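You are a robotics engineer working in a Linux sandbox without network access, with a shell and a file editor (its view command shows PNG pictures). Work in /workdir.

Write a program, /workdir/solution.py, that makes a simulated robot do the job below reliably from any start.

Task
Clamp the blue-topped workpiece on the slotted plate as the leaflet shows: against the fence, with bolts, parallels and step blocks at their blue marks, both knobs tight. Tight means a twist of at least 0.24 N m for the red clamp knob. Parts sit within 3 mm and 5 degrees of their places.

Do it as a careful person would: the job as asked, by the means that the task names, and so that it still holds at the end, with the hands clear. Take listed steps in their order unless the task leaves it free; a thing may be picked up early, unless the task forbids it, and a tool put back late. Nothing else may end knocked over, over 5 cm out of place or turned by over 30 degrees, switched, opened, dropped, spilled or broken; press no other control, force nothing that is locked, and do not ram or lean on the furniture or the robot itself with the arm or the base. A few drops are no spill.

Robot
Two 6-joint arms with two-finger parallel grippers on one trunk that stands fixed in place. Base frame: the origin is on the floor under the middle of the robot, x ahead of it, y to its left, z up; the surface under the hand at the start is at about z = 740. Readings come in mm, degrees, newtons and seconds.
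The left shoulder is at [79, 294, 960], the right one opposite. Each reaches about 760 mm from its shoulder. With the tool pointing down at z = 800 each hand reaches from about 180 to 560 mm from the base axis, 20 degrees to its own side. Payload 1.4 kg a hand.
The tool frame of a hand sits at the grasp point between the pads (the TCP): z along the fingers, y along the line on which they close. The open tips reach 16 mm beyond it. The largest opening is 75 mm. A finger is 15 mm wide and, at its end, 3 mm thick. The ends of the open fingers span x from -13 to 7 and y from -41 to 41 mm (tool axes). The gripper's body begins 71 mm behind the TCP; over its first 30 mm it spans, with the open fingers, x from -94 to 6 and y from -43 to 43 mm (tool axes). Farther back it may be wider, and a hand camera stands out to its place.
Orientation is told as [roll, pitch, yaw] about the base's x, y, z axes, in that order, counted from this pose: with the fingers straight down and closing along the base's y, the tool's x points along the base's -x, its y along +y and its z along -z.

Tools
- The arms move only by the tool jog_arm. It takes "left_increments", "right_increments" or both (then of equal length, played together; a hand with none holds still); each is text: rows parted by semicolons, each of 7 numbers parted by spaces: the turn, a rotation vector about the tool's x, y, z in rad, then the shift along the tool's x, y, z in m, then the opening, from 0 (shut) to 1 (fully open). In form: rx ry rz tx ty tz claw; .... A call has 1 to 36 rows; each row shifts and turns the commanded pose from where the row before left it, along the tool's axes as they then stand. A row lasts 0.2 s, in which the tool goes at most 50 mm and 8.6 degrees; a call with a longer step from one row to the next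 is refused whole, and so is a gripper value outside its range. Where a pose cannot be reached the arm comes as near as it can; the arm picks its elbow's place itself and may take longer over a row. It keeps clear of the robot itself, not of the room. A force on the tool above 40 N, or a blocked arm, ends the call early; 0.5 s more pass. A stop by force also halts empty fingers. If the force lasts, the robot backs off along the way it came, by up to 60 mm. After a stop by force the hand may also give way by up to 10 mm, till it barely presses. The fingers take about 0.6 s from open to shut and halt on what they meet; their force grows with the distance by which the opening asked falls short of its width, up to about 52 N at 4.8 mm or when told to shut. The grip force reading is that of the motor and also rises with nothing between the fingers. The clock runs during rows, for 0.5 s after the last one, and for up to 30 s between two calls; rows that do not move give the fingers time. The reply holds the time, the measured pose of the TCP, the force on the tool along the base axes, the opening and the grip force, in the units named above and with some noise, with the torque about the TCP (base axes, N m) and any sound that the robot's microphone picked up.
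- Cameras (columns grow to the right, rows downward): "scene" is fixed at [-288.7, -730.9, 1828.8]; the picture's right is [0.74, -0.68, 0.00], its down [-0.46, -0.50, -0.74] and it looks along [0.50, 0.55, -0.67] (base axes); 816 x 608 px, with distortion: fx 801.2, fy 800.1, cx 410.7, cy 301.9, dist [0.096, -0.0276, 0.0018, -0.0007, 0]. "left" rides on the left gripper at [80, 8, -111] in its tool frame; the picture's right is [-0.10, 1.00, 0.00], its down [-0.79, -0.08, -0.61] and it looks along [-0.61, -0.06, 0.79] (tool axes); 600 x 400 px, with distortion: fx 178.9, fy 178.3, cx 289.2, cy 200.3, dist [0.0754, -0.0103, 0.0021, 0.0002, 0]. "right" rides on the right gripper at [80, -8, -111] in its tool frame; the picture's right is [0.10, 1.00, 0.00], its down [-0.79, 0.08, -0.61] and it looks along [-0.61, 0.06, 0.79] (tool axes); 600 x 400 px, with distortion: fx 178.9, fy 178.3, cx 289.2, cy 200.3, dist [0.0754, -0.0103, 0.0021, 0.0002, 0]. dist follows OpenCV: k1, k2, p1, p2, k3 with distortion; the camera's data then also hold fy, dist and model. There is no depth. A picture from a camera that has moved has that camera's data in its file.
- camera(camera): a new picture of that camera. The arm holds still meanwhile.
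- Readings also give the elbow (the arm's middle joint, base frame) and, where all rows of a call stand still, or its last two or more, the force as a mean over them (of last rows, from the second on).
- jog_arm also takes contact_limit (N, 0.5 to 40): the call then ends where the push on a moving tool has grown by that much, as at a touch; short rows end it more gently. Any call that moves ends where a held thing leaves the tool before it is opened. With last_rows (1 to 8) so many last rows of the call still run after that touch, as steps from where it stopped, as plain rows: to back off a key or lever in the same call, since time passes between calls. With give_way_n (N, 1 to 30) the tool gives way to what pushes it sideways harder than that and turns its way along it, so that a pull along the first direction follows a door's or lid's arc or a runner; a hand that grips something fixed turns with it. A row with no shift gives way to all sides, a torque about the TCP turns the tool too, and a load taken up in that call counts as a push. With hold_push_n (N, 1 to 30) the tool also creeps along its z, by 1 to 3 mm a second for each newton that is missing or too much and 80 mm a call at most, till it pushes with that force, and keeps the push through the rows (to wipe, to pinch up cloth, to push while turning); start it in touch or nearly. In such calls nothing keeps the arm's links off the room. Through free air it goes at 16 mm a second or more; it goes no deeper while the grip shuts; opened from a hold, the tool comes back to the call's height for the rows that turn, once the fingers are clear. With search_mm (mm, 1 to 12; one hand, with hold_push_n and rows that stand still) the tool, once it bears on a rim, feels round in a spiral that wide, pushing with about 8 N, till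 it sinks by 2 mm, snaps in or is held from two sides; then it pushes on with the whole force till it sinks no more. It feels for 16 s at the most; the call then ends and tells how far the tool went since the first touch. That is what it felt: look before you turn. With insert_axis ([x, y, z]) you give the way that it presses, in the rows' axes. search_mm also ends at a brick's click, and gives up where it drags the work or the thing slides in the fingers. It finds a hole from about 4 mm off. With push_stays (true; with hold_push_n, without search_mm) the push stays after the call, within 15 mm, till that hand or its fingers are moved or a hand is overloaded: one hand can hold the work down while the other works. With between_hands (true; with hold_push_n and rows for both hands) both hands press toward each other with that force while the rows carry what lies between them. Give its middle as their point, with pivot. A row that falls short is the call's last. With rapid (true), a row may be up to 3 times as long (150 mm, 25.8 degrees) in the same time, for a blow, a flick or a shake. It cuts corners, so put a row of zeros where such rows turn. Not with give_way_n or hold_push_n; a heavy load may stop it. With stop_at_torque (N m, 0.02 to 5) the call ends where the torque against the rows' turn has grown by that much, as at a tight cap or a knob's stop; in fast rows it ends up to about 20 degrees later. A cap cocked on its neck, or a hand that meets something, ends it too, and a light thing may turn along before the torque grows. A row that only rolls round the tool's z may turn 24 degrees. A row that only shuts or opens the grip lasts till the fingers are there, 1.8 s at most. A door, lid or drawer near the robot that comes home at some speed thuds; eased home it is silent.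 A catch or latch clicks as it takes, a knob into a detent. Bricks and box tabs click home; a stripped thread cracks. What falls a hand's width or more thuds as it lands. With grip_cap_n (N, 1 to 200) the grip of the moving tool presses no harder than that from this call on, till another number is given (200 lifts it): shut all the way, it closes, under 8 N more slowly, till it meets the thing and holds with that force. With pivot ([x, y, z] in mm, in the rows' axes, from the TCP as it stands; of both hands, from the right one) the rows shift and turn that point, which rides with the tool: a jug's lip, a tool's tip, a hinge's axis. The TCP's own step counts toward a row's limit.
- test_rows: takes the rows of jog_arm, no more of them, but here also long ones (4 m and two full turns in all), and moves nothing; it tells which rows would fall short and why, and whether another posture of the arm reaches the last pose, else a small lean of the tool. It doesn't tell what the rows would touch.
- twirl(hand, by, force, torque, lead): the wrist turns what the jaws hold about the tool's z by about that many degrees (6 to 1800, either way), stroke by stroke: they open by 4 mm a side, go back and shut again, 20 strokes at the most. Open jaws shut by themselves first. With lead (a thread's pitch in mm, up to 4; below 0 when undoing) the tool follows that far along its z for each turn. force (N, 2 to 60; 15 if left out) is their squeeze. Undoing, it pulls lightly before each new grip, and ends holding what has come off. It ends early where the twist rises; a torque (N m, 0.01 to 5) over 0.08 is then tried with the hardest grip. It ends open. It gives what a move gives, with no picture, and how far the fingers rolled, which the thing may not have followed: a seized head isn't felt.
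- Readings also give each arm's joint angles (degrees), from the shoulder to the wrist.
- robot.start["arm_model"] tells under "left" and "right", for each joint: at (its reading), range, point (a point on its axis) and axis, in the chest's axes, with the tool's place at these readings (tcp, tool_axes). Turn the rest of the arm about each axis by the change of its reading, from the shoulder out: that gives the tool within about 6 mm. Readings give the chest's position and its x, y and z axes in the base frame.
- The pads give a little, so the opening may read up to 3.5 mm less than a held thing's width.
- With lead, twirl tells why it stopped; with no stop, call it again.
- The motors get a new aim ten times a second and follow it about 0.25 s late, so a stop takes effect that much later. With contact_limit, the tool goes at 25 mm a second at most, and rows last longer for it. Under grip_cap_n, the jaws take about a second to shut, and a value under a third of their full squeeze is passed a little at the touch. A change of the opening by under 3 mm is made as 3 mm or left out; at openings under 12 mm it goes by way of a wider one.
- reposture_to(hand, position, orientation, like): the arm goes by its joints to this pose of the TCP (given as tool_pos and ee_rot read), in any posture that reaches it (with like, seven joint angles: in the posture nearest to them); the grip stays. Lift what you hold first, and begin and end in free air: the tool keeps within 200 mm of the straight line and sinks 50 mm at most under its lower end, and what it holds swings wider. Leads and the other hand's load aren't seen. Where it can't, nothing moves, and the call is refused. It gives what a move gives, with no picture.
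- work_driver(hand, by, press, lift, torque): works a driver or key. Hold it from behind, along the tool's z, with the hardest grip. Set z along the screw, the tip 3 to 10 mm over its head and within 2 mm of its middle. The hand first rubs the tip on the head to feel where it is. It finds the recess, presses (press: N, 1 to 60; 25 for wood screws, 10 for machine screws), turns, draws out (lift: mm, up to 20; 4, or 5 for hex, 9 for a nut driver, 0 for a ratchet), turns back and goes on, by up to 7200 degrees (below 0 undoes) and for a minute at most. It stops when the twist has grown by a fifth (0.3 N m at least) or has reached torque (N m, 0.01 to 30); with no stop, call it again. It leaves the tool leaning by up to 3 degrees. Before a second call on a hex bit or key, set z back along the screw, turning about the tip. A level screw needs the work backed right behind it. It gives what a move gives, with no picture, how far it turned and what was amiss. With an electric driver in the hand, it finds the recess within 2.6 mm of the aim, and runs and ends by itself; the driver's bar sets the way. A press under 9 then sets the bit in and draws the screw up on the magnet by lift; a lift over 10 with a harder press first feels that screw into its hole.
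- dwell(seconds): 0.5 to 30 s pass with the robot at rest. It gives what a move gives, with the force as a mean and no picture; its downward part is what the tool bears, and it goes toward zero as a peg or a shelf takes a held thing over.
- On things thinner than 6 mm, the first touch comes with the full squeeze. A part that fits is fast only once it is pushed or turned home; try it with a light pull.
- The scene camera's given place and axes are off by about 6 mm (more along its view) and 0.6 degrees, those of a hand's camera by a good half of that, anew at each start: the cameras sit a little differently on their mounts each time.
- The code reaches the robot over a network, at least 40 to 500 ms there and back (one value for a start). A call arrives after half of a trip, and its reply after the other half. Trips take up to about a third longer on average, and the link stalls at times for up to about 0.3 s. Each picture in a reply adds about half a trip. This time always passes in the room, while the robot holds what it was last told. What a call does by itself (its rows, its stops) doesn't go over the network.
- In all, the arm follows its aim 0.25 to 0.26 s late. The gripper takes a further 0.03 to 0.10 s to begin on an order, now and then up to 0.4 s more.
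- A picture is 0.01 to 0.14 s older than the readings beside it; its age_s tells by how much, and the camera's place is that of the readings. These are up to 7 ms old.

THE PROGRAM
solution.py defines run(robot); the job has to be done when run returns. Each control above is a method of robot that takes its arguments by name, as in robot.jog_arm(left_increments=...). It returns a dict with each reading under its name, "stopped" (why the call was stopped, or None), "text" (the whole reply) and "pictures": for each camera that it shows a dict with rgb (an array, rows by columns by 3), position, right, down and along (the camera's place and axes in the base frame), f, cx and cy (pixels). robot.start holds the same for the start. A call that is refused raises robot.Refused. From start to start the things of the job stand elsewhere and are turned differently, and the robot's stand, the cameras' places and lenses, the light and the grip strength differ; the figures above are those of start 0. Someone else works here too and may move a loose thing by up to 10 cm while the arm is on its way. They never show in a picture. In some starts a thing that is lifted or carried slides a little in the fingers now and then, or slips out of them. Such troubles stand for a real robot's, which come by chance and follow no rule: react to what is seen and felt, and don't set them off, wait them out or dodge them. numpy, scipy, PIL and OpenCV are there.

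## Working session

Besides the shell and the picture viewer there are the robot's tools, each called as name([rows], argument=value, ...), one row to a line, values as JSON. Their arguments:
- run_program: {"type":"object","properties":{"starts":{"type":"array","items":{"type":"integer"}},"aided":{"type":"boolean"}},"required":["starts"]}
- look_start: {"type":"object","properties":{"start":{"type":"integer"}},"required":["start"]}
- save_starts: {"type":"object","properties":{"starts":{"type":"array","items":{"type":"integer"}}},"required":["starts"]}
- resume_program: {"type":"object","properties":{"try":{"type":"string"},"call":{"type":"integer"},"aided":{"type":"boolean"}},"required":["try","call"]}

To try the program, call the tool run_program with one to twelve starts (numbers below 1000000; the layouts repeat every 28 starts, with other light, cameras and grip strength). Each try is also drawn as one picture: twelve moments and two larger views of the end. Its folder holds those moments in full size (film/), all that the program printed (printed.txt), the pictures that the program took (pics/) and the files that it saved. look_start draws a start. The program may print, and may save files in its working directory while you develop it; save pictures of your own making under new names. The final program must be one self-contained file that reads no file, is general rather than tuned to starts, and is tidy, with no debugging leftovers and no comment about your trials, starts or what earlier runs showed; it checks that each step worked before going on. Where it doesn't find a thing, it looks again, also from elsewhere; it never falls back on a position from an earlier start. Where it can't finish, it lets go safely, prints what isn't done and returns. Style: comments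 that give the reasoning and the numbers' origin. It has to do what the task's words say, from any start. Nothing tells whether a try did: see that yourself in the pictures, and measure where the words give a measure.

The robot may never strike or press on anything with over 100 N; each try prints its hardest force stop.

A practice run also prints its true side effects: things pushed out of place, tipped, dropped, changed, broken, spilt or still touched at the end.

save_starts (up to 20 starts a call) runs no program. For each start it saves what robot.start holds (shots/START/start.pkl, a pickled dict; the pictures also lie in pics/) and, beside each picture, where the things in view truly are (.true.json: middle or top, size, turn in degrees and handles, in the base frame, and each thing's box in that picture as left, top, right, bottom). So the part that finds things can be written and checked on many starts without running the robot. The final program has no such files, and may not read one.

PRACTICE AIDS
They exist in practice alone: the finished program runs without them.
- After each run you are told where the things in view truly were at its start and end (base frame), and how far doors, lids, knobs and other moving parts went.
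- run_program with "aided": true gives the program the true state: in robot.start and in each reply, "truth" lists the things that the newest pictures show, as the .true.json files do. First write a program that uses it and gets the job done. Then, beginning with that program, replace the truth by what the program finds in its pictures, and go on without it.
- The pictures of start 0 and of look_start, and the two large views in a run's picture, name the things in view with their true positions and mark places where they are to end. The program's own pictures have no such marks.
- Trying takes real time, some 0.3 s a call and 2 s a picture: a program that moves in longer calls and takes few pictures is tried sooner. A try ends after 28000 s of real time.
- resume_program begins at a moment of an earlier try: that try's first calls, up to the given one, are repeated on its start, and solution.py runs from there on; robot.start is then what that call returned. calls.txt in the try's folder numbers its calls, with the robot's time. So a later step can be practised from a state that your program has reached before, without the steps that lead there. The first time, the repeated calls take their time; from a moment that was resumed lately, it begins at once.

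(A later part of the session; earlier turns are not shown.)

```bash
cd /workdir && cat src/75_scout.py src/90_job.py
```

```text
# ---------------------------------------------------------------- finding the parts

class Scout:
    """Finds the parts and keeps track of them."""

    # Table points that together show each arm's half of the bench; more for a second round.
    TOURS = [{1: [(-140, 40), (-130, 230), (0, 280), (185, 265), (140, 70)],
              -1: [(-140, -120), (-140, -310), (-20, -280), (110, -290), (100, -170)]},
             {1: [(-120, 140), (-60, 320), (60, 200), (100, 320), (230, 290), (120, 0)],
              -1: [(-120, -30), (-80, -220), (-100, -400), (30, -390), (30, -210), (190, -330),
                   (130, -90)]}]
    # True parts score 1.0 to 1.7 from close by and a little less from afar; chance gives up to 0.8.
    LIKELY, SURE, CLEAR = 0.65, 0.9, 1.1

    def __init__(self, rig):
        self.rig, self.bench = rig, rig.bench

    def tour(self, arm, number):
        return [view for x, y in self.TOURS[number % 2][arm.side]
                for view in self.rig.look(arm, (x, y, TABLE), 230, radius=90)]

    def survey(self):
        """Calibrate the arms and find the fixtures and the parts."""
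        bench, views = self.bench, []
        for arm in self.rig.arms:
            self.rig.calibrate(arm)
            views += self.tour(arm, 0)
        bench.fixtures[LEAFLET] = find_leaflet(views)
        del bench.zones[LEAFLET_ZONE]
        board = find_board(views)
        if board.support > 0.3:
            bench.fixtures[BOARD] = board.pose
        # What is found masks its place for the rest, so the clearest sightings go first. Before
        # all come the bolts, whose shiny ends look like other parts lying behind them.
        self.assign(views, bench.missing(BOLT), self.SURE)
        self.assign(views, bench.missing(), self.CLEAR)
        self.assign(views, bench.missing(), self.LIKELY)
        if bench.missing():
            views += self.tour(self.rig.arms[1], 1) + self.tour(self.rig.arms[0], 1)
            self.assign(views, bench.missing(), self.LIKELY)
        bench.chart(views)
        del bench.zones[TALL_ZONE]
        bench.begun = True

    def sightings(self, views, kind, centre, half, spots, but, expected=()):
        """Sightings round a point, scored also by where they lie; `but` are the things sought."""
        fixtures, others = self.bench.fixtures, self.bench.solids(but)
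        seats = [fixtures[BOARD] @ place for place in BOARD_PLACES.get(kind, []) if BOARD in fixtures]
        seats = [pose for pose in seats if norm((kind.middle(pose) - centre)[:2]) < half]
        found = find(views, kind, self.bench.ground(centre, half), others, spots, expected, seats)
        missed = [pose for thing in but if thing.kind is kind for pose in thing.not_at]
        for s in found:
            s.score -= 0.2 * max(kind.matches(s.pose, missed) - 1, 0)
            # A piece of something bigger can look like a part; so can the leaflet's margin.
            s.score -= 0.8 * ramp(crowding(s.views, kind, s.pose, others), 0.25, 0.65)
            s.score -= 0.5 * (LEAFLET.distance(apply(inv(fixtures[LEAFLET]), s.middle[None]))[0] < 3)
            # The plate's lands and rim look just like a parallel, and on them it hardly shows.
            if kind is PARALLEL and (abs(s.middle[:2]) < [75, 147]).all():
                s.score += 0.3 if kind.matches(s.pose, expected) else -9
        found.sort(key=lambda s: -s.score)
        return [s for s in found if not any(
            t.overlaps(s) for t in self.bench.things if t.pose is not None and t not in but)]

    def assign(self, views, things, least, centre=np.zeros(3), half=500):
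        """Give the things the best sightings round a point."""
        missing, seen = list(things), []
        if any(thing.kind is FENCE for thing in things):
            missing += [Thing(CAP), Thing(CAP)]
        kinds = dict.fromkeys(thing.kind for thing in missing)
        found = [s for kind in kinds for s in self.sightings(views, kind, centre, half, 11, things)]
        for sighting in found:
            # Far from the plate lie the other jobs' parts, some of which look much alike.
            sighting.score -= max(norm(sighting.middle) - 400, 0) / 300
        for sighting in sorted(found, key=lambda s: -s.score):
            takers = [thing for thing in missing if thing.kind is sighting.kind]
            if takers and sighting.score > least and not any(t.overlaps(sighting) for t in seen):
                takers[0].pose = sighting.pose
                if sighting.score > self.CLEAR:
                    takers[0].last_known = sighting.pose
                missing.remove(takers[0])
                seen.append(takers[0])

    def views_of(self, point, distance, radius, count, avoid=()):
        """Views of a point from different sides, by the nearer arm if it can."""
        views = []
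        for arm in sorted(self.rig.arms, key=lambda arm: norm(arm.shoulder - point)):
            while len(views) < count:
                more = self.rig.look(arm, point, distance, radius=radius, tilt=35, avoid=[*views, *avoid])
                if not more:
                    break
                views += more
        if not views:
            raise Mishap("neither arm can get a view of a part")
        return views

    def inspect(self, thing, sure, tried):
        """Look closely at where a thing should be, and renew its pose; None if it is not there.
        The views are unlike those in `tried`, to which they are added."""
        kind, centre = thing.kind, thing.middle
        views = self.views_of(centre, 140, kind.solid.radius, 2, tried[-4:])
        tried += views
        expected = [thing.pose, thing.goal] if thing.near_goal() else [thing.pose]
        found = self.sightings(views, kind, centre, 35, 2, [thing], expected)
        # Where it is known to have been, less proof will do; it may lie against a dark background.
        known = [] if thing.last_known is None else [thing.last_known]
        found = [s for s in found if s.score + 0.2 * kind.matches(s.pose, known) > sure]
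        # Its own shadow can score as well as a black part, so where it is expected comes first.
        best = max(found, default=None, key=lambda s: s.score + 0.4 * kind.matches(s.pose, expected[:1]))
        thing.pose = best and best.pose
        if thing.pose is not None and not thing.near_goal():
            self.ground(thing, views)
        for rival in (STRAP, BLOCK, CAP):
            if thing.pose is not None and rival.paint is kind.paint and rival is not kind:
                if any(s.score > best.score and thing.overlaps(s)
                       for s in self.sightings(views, rival, thing.middle, 25, 1, [thing])):
                    thing.pose = None

    def ground(self, thing, views):
        """Pictures tell height only to 2 or 3 mm, so a part that near a support is set on it."""
        levels = np.array([TABLE, TABLE + 8, 0] + [TABLE + 17] * (thing.kind is WASHER))
        gaps = levels - thing.kind.solid.lowest(thing.pose)
        if abs(gaps).min() < 3.5:
            pose = raised(thing.pose, gaps[abs(gaps).argmin()])
            thing.pose = Fit(views, thing.kind.solid, pose, flat_doubt(pose, 2, 1, 0.1),
                             self.bench.solids([thing])).pose

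    def review(self, things, sideways=1.5, height=0.15):
        """Measure built-in parts, whose height is known, from two sides; returns whether they
        all show as they should."""
        middle = np.mean([thing.middle for thing in things], 0)
        radius = max(norm(thing.middle - middle) + thing.kind.solid.radius for thing in things)
        views, sound = self.views_of(middle, max(130, 2.5 * radius), radius, 2), True
        for thing in things:
            near, far = (Fit(views, thing.kind.solid, thing.pose, flat_doubt(thing.pose, doubt, 2, height),
                             self.bench.solids([thing])) for doubt in (sideways, 4.5))
            fit = far if far.merit > 1.2 * near.merit else near
            thing.pose = fit.pose
            sound &= fit.support > 0.3 or fit.count < 30  # a true fit has 0.4 to 0.8
        return sound

    def locate(self, thing):
        """Make sure of a thing's pose; if it has gone, search round its place and then all over."""
        known = thing.last_known
        last = thing.pose if known is None else known
        centre, tried = None if last is None else thing.kind.middle(last), []
        for attempt in range(6):
            if attempt == 1 and known is not None:
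                thing.pose = known
            elif attempt in (2, 3) and last is not None:
                views = self.views_of(centre * [1, 1, 0] + [0, 0, TABLE], 120 + 50 * attempt, 90, 3)
                self.assign(views, [thing], self.LIKELY, centre, 150)
            elif attempt > 1:
                views = [view for arm in self.rig.arms for view in self.tour(arm, attempt)]
                self.assign(views, [thing], self.LIKELY)
            if thing.pose is not None:
                self.inspect(thing, self.SURE - 0.035 * attempt, tried)
            if thing.pose is not None:
                break
        else:
            raise Mishap(f"a {thing.kind.name} was not found")
        # A block may have tumbled; of the two poses that look alike, it takes the lesser turn.
        if thing.kind is BLOCK and known is not None and norm((thing.middle - centre)[:2]) < 120:
            thing.pose = thing.last_known = min(thing.pose, thing.pose @ ON_BACK,
                                                key=lambda pose: norm(untwist(inv(known) @ pose)[3:]))


# ---------------------------------------------------------------- the job

def lengthwise(x, y, z, end=1):
    """A pose on the plate with the part's x along the slots, pointing to the plate's `end`."""
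    return shift(x, y, z) @ turn(Z, 90 * end)


def nearest(poses, pose):
    return poses[norm(untwist(inv(pose) @ poses), axis=1).argmin()]


class Job:
    """The leaflet's steps. Heights follow from the parts' sizes, places from the blue marks."""

    # For each attempt at a step, in mm; the task allows 3, and measuring errs by up to 0.5.
    SLACKS = (1.8, 1.8, 2.0, 2.0, 2.2, 2.2, 2.4, 2.4, 2.6, 2.6)
    # A washer will follow its bolt. A block is aimed 0.7 mm outward, to leave its strap room.
    EXTRA_SLACK = {WASHER: 1.5, BLOCK: -0.4}
    # The workpiece with the fence behind it, as one thing to be pinched.
    PAIR = Kind("workpiece", WORKPIECE.solid, None, None, turns(1), [],
                [Pinch(shift(y=-7), 64, (-9, 9, 2, 12))])

    def __init__(self, robot):
        self.rig = Rig(robot)
        self.bench, self.scout = self.rig.bench, Scout(self.rig)
        self.handler = Handler(self.rig, self.scout)
        self.placed = {}  # (kind, end of the plate) -> thing

    def fetch(self, thing, pose, **wishes):
        """Take a thing up for a pose; returns the arm and the pose's equal that suits the grasp."""
        kind = thing.kind
        move = self.handler.fetch(thing, lambda: Stop(self.rig, kind, pose @ kind.symmetry,
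                                                      self.bench.relief([thing]), **wishes))
        return move.arm, move.end

    def take_in_place(self, thing, goal, **wishes):
        """Grip a part that has only to be shifted; returns the same as `fetch`."""
        kind = thing.kind
        stop = Stop(self.rig, kind, thing.pose @ kind.symmetry, self.bench.relief([thing]),
                    [shift(*kind.middle(goal) - thing.middle)], **wishes)
        move = Move(stop, stop).feasible()
        self.handler.grasp(thing, move)
        return move.arm, nearest(goal @ kind.symmetry, move.start)

    def stand(self, thing, goal):
        """Stand a part on the plate or on the parallels, coming down well clear of the fence."""
        if thing.nearly_placed():
            arm, pose = self.take_in_place(thing, goal, tilt=30)
        else:
            arm, pose = self.fetch(thing, goal, tilt=30)
            self.handler.carry(arm, shift(-4) @ pose)
            arm.line(shift(-4, 0, 9) @ pose @ inv(arm.hold), 5)
        self.handler.put(arm, pose)
        self.handler.release(arm, pose)

    def enter_slot(self, thing, goal):
        """Stand a bolt in the end pocket and work its head under the slot's lips."""
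        handler, way = self.handler, -LAND_END - 11 - goal[Y, 3]
        arm, pose = self.fetch(thing, goal, tilt=30, closing=Y,
                               moves=[shift(y=y) for y in np.linspace(way - 5, 0, 5)[:-1]])
        mouth = shift(y=way) @ pose
        handler.carry(arm, shift(y=-5) @ mouth)
        handler.push(arm, shift(0, -5, 6) @ mouth)
        # The head has only 0.6 mm of play to each side, but pressed against the land's end it
        # snaps in as it is drawn past. It trails the soft arm by some 5 mm.
        for aside in (8, -11, 13, -13):
            handler.touch_down(arm, shift(y=-1.8) @ mouth, 0.5)
            sweep = ((0, 7), (-aside, 7), (aside, 7), (-aside / 2, 7), (0, 10), (0, 15))
            tools = np.array([shift(x, y, -0.7) @ mouth @ inv(arm.hold) for x, y in sweep])
            arm.follow(arm.joints(tools), 2, free=False)
            if (arm.tool @ arm.hold - mouth)[Y, 3] > 4.5:
                return arm, pose
            handler.push(arm, shift(y=-9) @ mouth)
        raise arm.fail("a bolt would not enter the slot")

    def slide_in(self, thing, goal):
        """Bring a bolt to its mark. Gripped, it would tilt the soft wrist and wedge in the slot,
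        so one open finger, leaning back, pushes it along with its very tip."""
        handler = self.handler
        if in_slot(BOLT, thing.pose):
            self.scout.review([thing], 4)
            arm, pose = self.take_in_place(thing, goal, closing=Y)
        else:
            arm, pose = self.enter_slot(thing, goal)
        tool = pose @ inv(arm.hold)
        tool = raised(tool, 3 - (tool[Z] @ HAND_OUTLINE[:2].T).min())
        way = (arm.tool - tool)[Y, 3]
        ahead = -np.sign(way) * 6  # at this opening the bolt trails the hand's middle by 6 mm
        arm.grip(20)
        arm.load, thing.pose = None, shift(y=way) @ pose
        leaning = about(goal[:3, 3] * [1, 1, 0], turn(X, 0.8 * ahead)) @ tool
        for y in np.linspace(way, ahead, int(abs(way) / 15) + 2):
            arm.line(shift(y=y) @ leaning, 5)
            lag = arm.miss(shift(y=y) @ leaning, handler.PAD_MIDDLE)[Y]
            thing.pose = shift(y=y - lag - ahead) @ pose
            if abs(lag) > 10:
                raise Mishap("a bolt sticks in the slot")
        arm.line(tool, 4)
        self.rig.snap(arm)
        arm.settle(tool, [1.5, 0.5, 2, 1, 1.5, 2], handler.PAD_MIDDLE)
        for opening in (6, 20):  # closing centres it
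            arm.grip(opening)
        handler.lift(arm)
        thing.pose = pose
        handler.track(thing, arm, 1.5, 0.15)

    def plug_in(self, thing, goal):
        """Set the fence's pins into their holes."""
        arm, pose = self.fetch(thing, goal, tilt=30)
        self.handler.insert(arm, raised(pose, 10), 10)
        self.handler.lower(arm, pose)
        self.handler.release(arm, pose)

    def seat(self, thing, goal):
        """Stand the workpiece just short of the fence, then pinch the two together."""
        handler = self.handler
        self.stand(thing, shift(-1.8) @ goal)
        thing.pose = nearest(thing.pose @ WORKPIECE.symmetry, goal)
        stop = Stop(self.rig, self.PAIR, goal[None], self.bench.relief([thing]))
        move = Move(stop, stop).feasible()
        handler.straddle(thing, move)
        handler.close(thing, move)
        thing.pose = shift(y=thing.pose[Y, 3]) @ goal
        move.arm.grip(MAX_OPENING)
        handler.lift(move.arm)
        handler.track(thing, move.arm, 1.5, 0.15)

    def bolt_tip(self, goal):
        bolt = self.placed[BOLT, np.sign(goal[Y, 3])]
        self.scout.review([bolt])
        return apply(bolt.pose, np.array([[0, 0, 78]]))[0]

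    def lay_strap(self, thing, goal):
        """Lower a strap over its bolt, well clear of the block's top step, then back onto the
        step below."""
        handler, tip, end = self.handler, self.bolt_tip(goal), np.sign(goal[Y, 3])
        # Its heel keeps 2 mm off the top step, which begins 13.5 mm beyond the block's middle.
        excess = end * (goal[Y, 3] - self.placed[BLOCK, end].middle[Y]) + 35 + 2 - 13.5
        goal = shift(y=-end * np.clip(excess, 0, 1)) @ goal
        if thing.nearly_placed():
            arm, pose = self.take_in_place(thing, goal, tilt=25)
        else:
            arm, pose = self.fetch(thing, goal, tilt=25)
            inward = shift(tip[X], -3 * end) @ pose
            handler.insert(arm, raised(inward, tip[Z] - goal[Z, 3]), 12)
            handler.lower(arm, raised(inward, 7))
        handler.put(arm, shift(tip[X] / 2) @ pose)
        handler.release(arm, pose)

    def lay_washer(self, thing, goal):
        """Lower a washer over its bolt and let it drop the last bit, for the fingers' sake."""
        handler, tip = self.handler, self.bolt_tip(goal)
        arm, pose = self.fetch(thing, shift(*tip[:2], goal[Z, 3] + 4), tilt=25)
        handler.insert(arm, raised(pose, tip[Z] - goal[Z, 3] - 4), 11)
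        handler.release(arm, raised(pose, -4))

    def screw_on(self, knob, goal):
        """Set a knob on its bolt, down which it slides by 8 mm to the thread, and wind it tight."""
        handler = self.handler
        if knob.near_goal() and knob.pose[Z, Z] > 0.9:
            self.scout.review([knob], height=1.5)
        else:
            arm, pose = self.fetch(knob, shift(*self.bolt_tip(goal)), tilt=20)
            handler.insert(arm, pose, 8)
            handler.let_go(arm, raised(pose, -8))
            handler.track(knob, arm, 0.8, 0.5)
        # If it has been tightened off its mark, two turns back set the bolt free again.
        Winder(handler, knob, goal).tighten(back=720 * (knob.pose[Z, 3] < goal[Z, 3] + 1))

    def steps(self):
        for end in (1, -1):
            yield BOLT, end, lengthwise(0, end * BOLT_Y, SLOT_FLOOR), self.slide_in
        yield FENCE, 0, lengthwise(FENCE_X, 0, -10), self.plug_in
        for end in (-1, 1):
            yield PARALLEL, end, lengthwise(-12.2, end * PARALLEL_Y, 0), self.stand
        yield WORKPIECE, 0, lengthwise(0, 0, 16), self.seat
        for end in (-1, 1):
            yield BLOCK, end, lengthwise(0, end * 78.2, 0, end), self.stand
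        for end in (-1, 1):
            yield STRAP, end, lengthwise(0, end * 55, 36, end), self.lay_strap
        for end in (-1, 1):
            yield WASHER, end, shift(*self.placed[BOLT, end].pose[:2, 3], 46), self.lay_washer
        for end in (-1, 1):
            yield KNOB, end, shift(0, end * BOLT_Y, 50), self.screw_on

    def is_done(self, thing, slack):
        """After a mishap: look for a thing that was left on the plate; it may have fallen, or
        have come to rest in its place anyway."""
        if thing.near_goal() or in_slot(thing.kind, thing.pose):
            self.scout.locate(thing)
        # The workpiece and the knobs take more than placing.
        return thing.kind not in (WORKPIECE, KNOB) and thing.near_goal() and thing.error() < slack

    def do(self, kind, end, goal, skill):
        """Carry out one step, and again after a mishap, each time with a little more slack."""
        free = [t for t in self.bench.things if t.kind is kind and t not in self.placed.values()]
        thing = min(free, key=lambda t: np.inf if t.pose is None else norm(t.middle - goal[:3, 3]))
        thing.goal = goal
        for attempt, slack in enumerate(np.add(self.SLACKS, self.EXTRA_SLACK.get(kind, 0))):
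            try:
                if attempt:
                    self.handler.recover()
                if not (attempt and self.is_done(thing, slack)):
                    skill(thing, goal)
                if kind is not KNOB and not self.scout.review([thing]):
                    raise Mishap(f"a {kind.name} does not show in its place")
                if thing.error() > slack:
                    raise Mishap(f"a {kind.name} is {thing.error():.1f} mm off its place")
                self.placed[kind, end] = thing
                return
            except Mishap as mishap:
                print(f"Mishap: {mishap}.")
        raise Mishap(f"a {kind.name} could not be put in its place")

    def inspect(self):
        """Measure the clamp once more, since tightening may have shifted something."""
        for side in (-1, 1):
            self.scout.review([thing for (kind, end), thing in self.placed.items()
                               if end * side >= 0 and kind in (WORKPIECE, BLOCK, STRAP, KNOB)])

    def report(self):
        # Bolts and washers are hidden by now; they are where their knobs are.
        faults = [f"{thing.kind.name} not placed" for thing in self.bench.things
                  if thing not in self.placed.values()]
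        faults += [f"{thing.kind.name} {thing.error():.1f} mm off" for thing in self.placed.values()
                   if thing.kind not in (BOLT, WASHER) and thing.error() > 3]
        print("Not done: " + ", ".join(faults) + "." if faults else "The workpiece is clamped.")

    def run(self):
        try:
            self.scout.survey()
            for step in self.steps():
                self.do(*step)
            self.inspect()
        except Exception as trouble:  # whatever ends the job, the hands must still let go
            print(f"Stopping: {trouble}.")
        self.handler.withdraw()
        self.report()


def run(robot):
    Job(robot).run()
```

```bash
cd /workdir && cat src/85_handler.py src/40_vision.py
```

```text
# ---------------------------------------------------------------- handling parts

def in_slot(kind, pose):
    """Whether a bolt's head is under the lips of the middle slot."""
    return (kind is BOLT and pose is not None and pose[Z, Z] > 0.95
            and (abs(pose[:3, 3] - [0, 0, SLOT_FLOOR]) < [8, LAND_END + 10, 6]).all())


class Handler:
    """Takes parts up and sets them down, and checks each move in the hand's camera."""

    PAD_MIDDLE = np.array([0, 0, 8.0])
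    HELD = 0.2  # the share of its outline that a held part shows at least
    # Where a part catches on a rim, it is tried at these offsets (mm) along and across the
    # camera's line of sight; along it, the picture tells least.
    OFFSETS = [(0, 0), (0, 0), (1, 0), (-1, 0), (0, 0.8), (0, -0.8), (2, 0), (-2, 0)]

    def __init__(self, rig, scout):
        self.rig, self.scout, self.bench = rig, scout, rig.bench

    def track(self, thing, arm, sideways=2.0, height=0.3):
        """Renew a thing's pose from where the hand is; Mishap if it has gone."""
        view, kind = self.rig.snap(arm), thing.kind
        sighting = Sighting([view], kind, thing.pose, flat_doubt(thing.pose, sideways, 2, height),
                            self.bench.solids([thing]))
        if sighting.fit.count < 15:
            return  # it is out of sight, so the fingers will have to tell
        # A part scores 0.6 even in a poor picture, and bare table next to nothing.
        if sighting.contrast + sighting.fit.support < max(0.55 - 0.1 * len(thing.not_at), 0.3):
            thing.not_at.append(thing.pose)
            raise Mishap(f"a {kind.name} is not where it was expected")
        thing.pose = thing.last_known = sighting.pose

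    def fit_load(self, arm, view, slide, sideways):
        """Fit the load in a picture. Its weight may have drawn it down by about `slide`."""
        down = np.r_[-arm.tool[Z, :3] * [1, 0, 1], 0, 0, 0]
        spread = np.c_[np.diag([sideways, 0.4, 0.5, 1, 1 + slide / 4, 1.5]), slide * down]
        pad = shift(*self.PAD_MIDDLE)
        basis = jacobian(lambda x: pad @ twist(spread @ x) @ inv(pad) @ arm.hold, np.zeros(7))
        return Fit([view], arm.load.kind.solid, arm.tool @ arm.hold, basis, self.bench.solids())

    def see_load(self, arm, fresh=False):
        """Check how the load sits in the fingers; returns whether it has slid.

        One picture tells little about depth, so a hold that still fits is left as it is.
        """
        view, kind = self.rig.snap(arm), arm.load.kind
        fit, loose = self.fit_load(arm, view, 0, 0.7), self.fit_load(arm, view, 3, 2 if fresh else 0.7)
        if loose.support * loose.count > 1.12 * fit.support * fit.count + 4:
            fit = loose
        if fit.support < self.HELD:
            raise Mishap(f"a {kind.name} does not sit in the fingers as it should")
        gap = untwist(inv(arm.tool @ arm.hold) @ fit.pose)
        slid = gap @ fit.information @ gap > 25
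        if fresh or slid:
            arm.hold = inv(arm.tool) @ fit.pose
        return slid

    def feel_load(self, arm, pose, doubt):
        """The load bears on what would carry it at `pose`. With its height known to within
        `doubt`, one picture tells its place, and so the hold, much better."""
        kind, view = arm.load.kind, self.rig.snap(arm)
        guess = arm.tool @ arm.hold
        ray = kind.middle(guess) - view.eye
        error = kind.solid.lowest(pose) - kind.solid.lowest(guess)
        guess = shift(*ray / ray[Z] * (error - np.clip(error, -doubt, doubt))) @ guess
        fit = Fit([view], kind.solid, guess, flat_doubt(guess, 1.5, 1, 0.15, 0.4), self.bench.solids())
        if fit.support > self.HELD:
            arm.hold = inv(arm.tool) @ fit.pose

    def headroom(self, arm, tool, relief):
        """How far the hand and its load must rise from `tool` to clear all that lies round."""
        heights = np.arange(20, 90, 5)
        tools = raised(tool, heights)
        clear = self.rig.room(arm, relief, tools, 8) >= 12
        reach = np.isfinite(comfort(arm.joints(tools), 2))
        return heights[reach & clear].min(initial=heights[reach].max(initial=35))

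    def opening_for(self, thing, tool, width):
        """The opening that leaves the fingers most room, inside and outside."""
        skin = apply(inv(tool) @ thing.pose, thing.kind.skin)
        width = 2 * abs(skin[on_finger(skin, 1), Y]).max(initial=width / 2)
        openings = np.minimum(width + np.array([6, 8, 10, 13, 16]), MAX_OPENING)
        outside = self.bench.relief([thing]).hand_room(np.repeat(tool[None], 5, 0), openings, 0.3)
        return openings[np.minimum(outside + 1, (openings - width) / 2).argmax()]

    def straddle(self, thing, move):
        """Bring the open fingers down on both sides of a thing; returns the tool's aim."""
        arm, kind = move.arm, thing.kind
        grasp = inv(thing.pose) @ move.start @ inv(move.hold)  # the tool's pose in the part's frame
        tool = thing.pose @ grasp
        arm.grip(self.opening_for(thing, tool, move.width))
        height = self.headroom(arm, tool, self.bench.relief(floor=CRUISE))
        self.rig.travel(arm, arm.joints(raised(tool, height)))
        self.track(thing, arm)
        # The last look is taken with the fingertips just above the part.
        tip = apply(tool, np.array([[0, 0, FINGER_TIP]]))[0, Z]
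        above = np.clip(apply(thing.pose, kind.solid.corners)[:, Z].max() + 6 - tip, 10, height)
        arm.line(raised(thing.pose @ grasp, above), 8)
        self.track(thing, arm)
        tool = thing.pose @ grasp
        sideways = np.clip((arm.opening - move.width) / 6, 0.7, 1.3)
        arm.settle(raised(tool, above), [sideways, sideways, 3, 1.5, 1.5, 1.5], self.PAD_MIDDLE)
        arm.line(raised(tool, 1), 5, free=False)
        slack = np.array([1.2, 1.2, 0.7, 1.5, 1.5, 1.5]) + stretch(arm.q) * np.array([0.6, 0.6, 1.5, 0, 0, 0])
        arm.settle(tool, slack, self.PAD_MIDDLE)
        if (short := -arm.miss(tool, self.PAD_MIDDLE)[Z]) > 2:
            arm.sink(self.PAD_MIDDLE, short - 2, 2)
        if arm.miss(tool, self.PAD_MIDDLE)[Z] < -2.5:
            raise arm.fail(f"the fingers did not get down round a {kind.name}")
        return tool

    def close(self, thing, move):
        move.arm.grip(0)
        if not -4.5 < move.arm.opening - move.width < 2.5:
            raise move.arm.fail(f"the fingers missed a {thing.kind.name}")

    def grasp(self, thing, move):
        arm, tool = move.arm, self.straddle(thing, move)
        # Closing squares the part to the pads and centres it; along them it stays where it was.
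        slip = untwist(inv(arm.tool) @ tool) * [1, 0, 1, 0, 1, 0]
        self.close(thing, move)
        arm.load, arm.hold, arm.width = thing, twist(slip) @ move.hold, move.width
        thing.pose = None

    def lift(self, arm):
        """Go up until the hand and its load are clear: straight, if the arm can."""
        height = self.headroom(arm, arm.tool, self.bench.relief(floor=CRUISE))
        if joint_room(arm.joints(raised(arm.tool, np.linspace(0, height, 6)))).min() > 0.5:
            arm.line(raised(arm.tool, height), 7, free=False)
        else:
            arm.sink(self.PAD_MIDDLE, -height, 0)

    def carry(self, arm, pose):
        """Bring the load to a clear height over a pose."""
        for _ in range(3):
            tool = pose @ inv(arm.hold)
            if np.isinf(comfort(arm.joints(tool), 2)):
                raise Mishap(f"the {arm.name} arm cannot bring a {arm.load.kind.name} there")
            self.rig.travel(arm, arm.joints(raised(tool, self.headroom(arm, tool, self.bench.relief()))))
            if not self.see_load(arm):
                break
        if self.bench.relief().hand_room((pose @ inv(arm.hold))[None], arm.opening + 6, -0.5) < 0:
            raise Mishap(f"a {arm.load.kind.name} has slid too far in the fingers")

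    def height(self, arm, pose):
        """How far the load is above a pose."""
        return (arm.tool @ arm.hold - pose)[Z, 3]

    def approach(self, arm, pose, least, most, slack=0.4, lean=1.0):
        """Line the load up above a pose, then let it sink to between `least` and `most` below it.

        A plain move ends up to 3 mm off, so it aims higher than the trims, which must not let
        the load touch either.
        """
        arm.line(arm.up_the_arc(pose @ inv(arm.hold), arm.hold[:3, 3], 6), 6)
        if (height := self.height(arm, pose)) < 2.5:
            arm.sink(arm.hold[:3, 3], height - 2.5, -2)
        for leeway in (1, 1.4, 1.8):
            self.see_load(arm)
            point, tool = arm.hold[:3, 3], pose @ inv(arm.hold)
            hover, sideways = arm.up_the_arc(tool, point, 4.3), leeway * slack
            if arm.settle(hover, [sideways, sideways, 2.2, lean, lean, leeway], point, on_arc=True):
                break
        arm.sink(point, self.height(arm, pose) + least, most - least)

    def push(self, arm, pose):
        """Press the load straight towards a pose; returns by how much it stays short.

        The arm is so soft that 10 mm make only 2 N sideways and 5 N downward.
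        """
        tool = pose @ inv(arm.hold)
        arm.line(tool, 3, free=False)
        return arm.miss(tool, arm.hold[:3, 3])[:3]

    def insert(self, arm, mouth, depth):
        """Lower the load by `depth` into its hole or onto its bolt, which it meets at `mouth`."""
        self.carry(arm, mouth)
        sight = unit(arm.tool @ arm.model.mount()[:, 2] * [1, 1, 0, 0])[:3]
        for offset in np.array(self.OFFSETS) @ [sight, np.cross([0, 0, 1], sight)]:
            pose = shift(*offset) @ mouth
            self.approach(arm, pose, 1.5, 3.5)
            # Sinking on aslant would jam it; now that it is guided, a straight push will do.
            self.push(arm, raised(pose, -8))
            if self.height(arm, pose) < -2:
                self.push(arm, raised(pose, -depth - 4))
                if self.height(arm, pose) < -0.6 * depth:
                    return
            self.feel_load(arm, mouth, 1)
        raise arm.fail(f"a {arm.load.kind.name} would not go in")

    def lower(self, arm, pose):
        """Press the load lightly down to a pose, and check that it has got there."""
        for press in (3, 7):
            self.push(arm, raised(pose, -press))
            if self.height(arm, pose) < 3:
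                return
        raise arm.fail(f"a {arm.load.kind.name} does not go all the way down")

    def touch_down(self, arm, pose, slack):
        """Stand the load, which is above it, on a flat support; returns how far off it lands."""
        self.approach(arm, pose, -1, 4, slack, 1.8)
        if self.height(arm, pose) > 4.5:  # all it might meet is 9 mm high or more
            raise arm.fail(f"a {arm.load.kind.name} met something before it was down")
        self.feel_load(arm, pose, 0)
        return norm((arm.tool @ arm.hold - pose)[:2, 3])

    def put(self, arm, pose):
        """Stand the load at a pose, lifting it again as long as it lands too far off."""
        for allowed in (0.9, 1.1, 1.3, 1.5):
            if self.touch_down(arm, pose, 0.5) < allowed:
                return

    def let_go(self, arm, pose):
        """Let go of the load, which then rests at about `pose`, and lift the hand off it."""
        arm.relax()
        thing = arm.load
        thing.pose = arm.tool @ arm.hold
        arm.grip(self.opening_for(thing, arm.tool, arm.width))
        arm.load = None
        thing.pose = thing.last_known = shift(*(thing.pose - pose)[:2, 3]) @ pose
        self.lift(arm)

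    def release(self, arm, pose):
        """Let go of the load and see where it has come to rest."""
        thing = arm.load
        self.let_go(arm, pose)
        self.track(thing, arm, 1.5, 0.15)

    def fetch(self, thing, target):
        """Take a thing in a grasp that suits the stop that `target()` makes; returns the move."""
        for _ in range(6):
            self.scout.locate(thing)
            stop = target()
            move = plan(self.rig, thing, stop)
            self.grasp(thing, move)
            self.lift(move.arm)
            self.see_load(move.arm, fresh=True)
            if move.target is stop:
                return move
            self.carry(move.arm, move.end)
            self.touch_down(move.arm, move.end, 1.5)
            self.release(move.arm, move.end)
        raise Mishap(f"a {thing.kind.name} could not be brought into a fit grasp")

    def set_aside(self, arm):
        """Put the load down on a free spot of the table, however it sits in the fingers."""
        thing, relief = arm.load, self.bench.relief()
        self.lift(arm)
        spots = table_spots(self.rig, thing.kind, arm.tool[:3, 3])
        poses = np.array([shift(*spot) @ turn(Z, heading) @ rest @ same for spot in spots
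                          for heading in range(0, 360, 30) for rest in thing.kind.rests
                          for same in thing.kind.symmetry])
        tools = poses @ inv(arm.hold)
        cost = comfort(arm.joints(tools)) + 6 * tools[:, Z, Z] - poses[:, Z, Z]
        best = np.argsort(cost)[:min(60, np.isfinite(cost).sum())]
        if not len(best):
            raise Mishap(f"there is nowhere to put a {thing.kind.name} down")
        # If it has slid up between the fingers, it must be let go just above the table.
        gaps = np.arange(0, 40, 2)
        room = np.array([relief.hand_room(raised(tools[best], gap), arm.opening + 6) for gap in gaps])
        lowest = np.where(room.max(0) > 1, gaps[(room > 1).argmax(0)], 99)
        choice = (cost[best] + lowest).argmin()
        tool = raised(tools[best[choice]], lowest[choice])
        self.rig.travel(arm, arm.joints(raised(tool, self.headroom(arm, tool, relief))))
        self.rig.snap(arm)
        arm.line(raised(tool, -1), 5, free=False)
        self.let_go(arm, poses[best[choice]])

    def recover(self):
        """After a mishap: empty the hands safely and take them clear."""
        for arm in self.rig.arms:
            if arm.load:
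                arm.grip(0)
                pose = arm.tool @ arm.hold
                if arm.opening < 2.5:
                    arm.load.pose = arm.load.last_known = pose  # the search begins where it fell
                    arm.load = None
                elif in_slot(arm.load.kind, pose):
                    self.let_go(arm, pose)
                else:
                    self.set_aside(arm)
            elif arm.claw == 0:
                arm.grip(arm.opening + 10)
            if abs(arm.q - PARKED).max() > 10:
                self.lift(arm)

    def withdraw(self):
        """End with empty hands, well clear of the work."""
        for _ in range(3):
            with contextlib.suppress(Mishap):
                self.recover()
                for arm in self.rig.arms:
                    self.rig.travel(arm, PARKED)
                return


# ---------------------------------------------------------------- pictures and edge fitting

class View:
    """A picture with its camera's pose and the solids (with poses) that may block its sight."""

    def __init__(self, picture, pose, blockers=(), brown=0):
        self.rgb = picture["rgb"].astype(np.float32)
        self.brown = brown  # the table's log_colour for this camera
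        self.focal = np.array([picture["f"], picture["fy"]])
        self.centre = np.array([picture["cx"], picture["cy"]])
        self.distortion = np.array(picture["dist"], float)
        self.pose = pose
        self.blockers = list(blockers)

    @property
    def eye(self):
        return self.pose[:3, 3]

    def project(self, points):
        local = (points - self.eye) @ self.pose[:3, :3]
        x, y = np.moveaxis(local[..., :2] / np.maximum(local[..., 2:], 1e-3), -1, 0)
        k1, k2, p1, p2, _ = self.distortion
        # The lens polynomial folds back far outside the picture, so it is cut off there.
        r2 = np.minimum(x * x + y * y, 5)
        gain = 1 + k1 * r2 + k2 * r2 * r2
        bent = [x * gain + 2 * p1 * x * y + p2 * (r2 + 2 * x * x),
                y * gain + 2 * p2 * x * y + p1 * (r2 + 2 * y * y)]
        pixels = np.stack(bent, -1) * self.focal + self.centre
        return np.where((r2 < 5)[..., None], pixels, -999.0)

    def colours(self, pixels):
        """Colours at a two-dimensional array of pixel positions."""
        return cv2.remap(self.rgb, pixels.astype(np.float32), None, cv2.INTER_LINEAR,
                         borderMode=cv2.BORDER_REPLICATE)

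    def painted(self, points, paint):
        colour = log_colour(self.colours(self.project(points))) - self.brown
        return paint(*np.moveaxis(colour, -1, 0)).astype(np.float32)

    def frames(self, pixels):
        return ((pixels > 4) & (pixels < np.array(self.rgb.shape[1::-1]) - 5)).all(-1)

    def sees(self, points, others=()):
        """Which points lie inside the picture with nothing in front of them."""
        seen = self.frames(self.project(points))
        rays = unit(points - self.eye)
        for solid, pose in self.blockers + list(others):
            middle = apply(pose, solid.middle[None])[0] - self.eye
            close = seen & (middle @ middle - (rays @ middle) ** 2 < solid.radius ** 2)
            if close.any():
                back = inv(pose)
                seen[close] = ~solid.hides(apply(back, points[close]), apply(back, self.eye[None])[0])
        return seen


class Profiles:
    """Edge strength across each visible edge point of a shape, within `reach` pixels."""

    STEP = 0.5

    def __init__(self, views, shape, pose, reach, others):
        self.offsets = np.arange(-reach, reach + 0.01, self.STEP)
        parts = [(np.zeros((0, len(self.offsets))), np.zeros((0, 6)), np.zeros(0, bool))]
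        parts += filter(None, (self.sample(view, shape, pose, others) for view in views))
        self.strength, self.slope, self.outline = (np.concatenate(p) for p in zip(*parts))

    def sample(self, view, shape, pose, others):
        rows, outline = shape.edges(apply(inv(pose), view.eye[None])[0])
        points = apply(pose, rows[:, :3])
        seen = view.sees(points, others)
        rows, outline, points = rows[seen], outline[seen], points[seen]
        if not len(rows):
            return None
        pixels = view.project(points)
        tangent = unit(view.project(points + 0.1 * rows[:, 3:6] @ pose[:3, :3].T) - pixels)
        normal = tangent[:, ::-1] * [-1, 1]
        moved = [view.project(apply(pose @ twist(e), rows[:, :3])) for e in np.eye(6) * 0.01]
        slope = ((np.array(moved) - pixels) * normal).sum(-1).T / 0.01
        wider = np.arange(-4, len(self.offsets) + 4) * self.STEP + self.offsets[0]
        line = pixels[:, None] + normal[:, None] * wider[:, None]
        c = sum(view.colours(line + aside * tangent[:, None]) for aside in (-0.9, 0, 0.9)) / 3
        step = (c[:, 2:-6] + c[:, 3:-5] - c[:, 5:-3] - c[:, 6:-2]) / 2
        ridge = 2 * c[:, 4:-4] - c[:, :-8] - c[:, 8:]
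        tint, stroke = rows[:, None, 6:9], rows[:, 9, None, None] > 0
        tinted = (np.where(stroke, ridge, step) * tint).sum(-1)
        strength = np.where(tint.any(-1), tinted, norm(step, axis=-1) / 1.5)
        # Whatever a typical place along the profiles shows is grain, not edge.
        strength = np.maximum(strength - np.percentile(abs(strength), 40), 0)
        return strength, slope, outline

    def best_step(self, basis, mean, rng):
        """The step (in units of `basis`) that lays the most edge points on edges.

        Random trials, drawn ever closer round the best ones, avoid the nearest wrong edge.
        """
        some = rng.permutation(len(self.slope))[:250]
        score = self.strength[some] / (self.strength[some] + 15)
        slope, spread = self.slope[some] @ basis / self.STEP, np.eye(basis.shape[1])
        centre, count = mean.copy(), len(self.offsets)
        for blur in (3.0, 2.0, 1.2, 0.7):
            soft = cv2.GaussianBlur(score, (0, 1), blur)
            trials = centre + rng.standard_normal((1200, len(mean))) @ spread
            trials[0] = 0
            at = (trials @ slope.T + count / 2).astype(int).clip(0, count - 1)
            value = soft[np.arange(len(some)), at].mean(1) - 0.003 * ((trials - mean) ** 2).sum(1)
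            elite = trials[np.argsort(-value)[:25]]
            centre = elite[:8].mean(0)
            spread = np.linalg.cholesky(np.cov(elite.T) + 1e-6 * np.eye(len(mean))).T
        return centre

    def peaks(self):
        """For each point the offset of the best edge near it, and a weight from 0 to 1."""
        s = self.strength
        crest = (s[:, 1:-1] >= s[:, :-2]) & (s[:, 1:-1] > s[:, 2:])
        merit = crest * np.sqrt(s[:, 1:-1]) * np.exp(-0.25 * self.offsets[1:-1] ** 2)
        best, rows = merit.argmax(1) + 1, np.arange(len(s))
        before, top, after = (s[rows, best + k] for k in (-1, 0, 1))
        within = 0.5 * (before - after) / np.minimum(before - 2 * top + after, -1e-3)
        weight = crest[rows, best - 1] * ((top - 3) / 15).clip(0, 1)
        return self.offsets[best] + self.STEP * within.clip(-1, 1), weight


class Fit:
    """The pose at which a shape's edges lie on those of the pictures.

    The columns of `basis` are the one-sigma twists by which the guess may be off. `support` is
    the share of the outline that found an edge, `count` the number of outline points in sight,
    `merit` the number of all points that found one and `information` the inverse covariance.
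    """

    EDGE_NOISE = 0.8  # px; far above the scatter of a point, as neighbours err together

    def __init__(self, views, shape, guess, basis, others=()):
        self.pose, self.support, self.count, self.merit = guess, 0.0, 0, 0.0
        self.information = np.zeros((6, 6))
        step = np.zeros(basis.shape[1])
        rng = np.random.default_rng(0)
        found = Profiles(views, shape, guess, 2, others)
        if len(found.slope) < 8:
            return
        reach = np.percentile(norm(found.slope @ basis, axis=1), 80)
        while reach > 1.0:
            found = Profiles(views, shape, self.pose, min(round(2.5 * reach) + 2, 40), others)
            if len(found.slope) < 8:
                return
            share = reach / np.percentile(norm(found.slope @ basis, axis=1), 80)
            step += share * found.best_step(basis * share, np.zeros(len(step)), rng)
            self.pose, reach = guess @ twist(basis @ step), reach / 3
        for _ in range(3):
            found = Profiles(views, shape, self.pose, 3, others)
            if len(found.slope) < 8:
                return
            offset, weight = found.peaks()
            slope, change = found.slope @ basis, np.zeros(len(step))
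            for scale in (1.5, 1.0, 0.6, 0.5):
                trust = weight / (1 + ((offset - slope @ change) / scale) ** 2) ** 2
                weighted = slope.T * trust / self.EDGE_NOISE ** 2
                change = np.linalg.solve(weighted @ slope + np.eye(len(step)),
                                         weighted @ offset - step)
            step += change
            self.pose = guess @ twist(basis @ step)
        hit = np.sqrt(weight) * np.exp(-((offset - slope @ change) / 0.8) ** 2)
        self.count, self.merit = int(found.outline.sum()), hit.sum()
        self.support = hit[found.outline].sum() / max(self.count, 8)
        self.information = (found.slope.T * trust) @ found.slope / self.EDGE_NOISE ** 2
```

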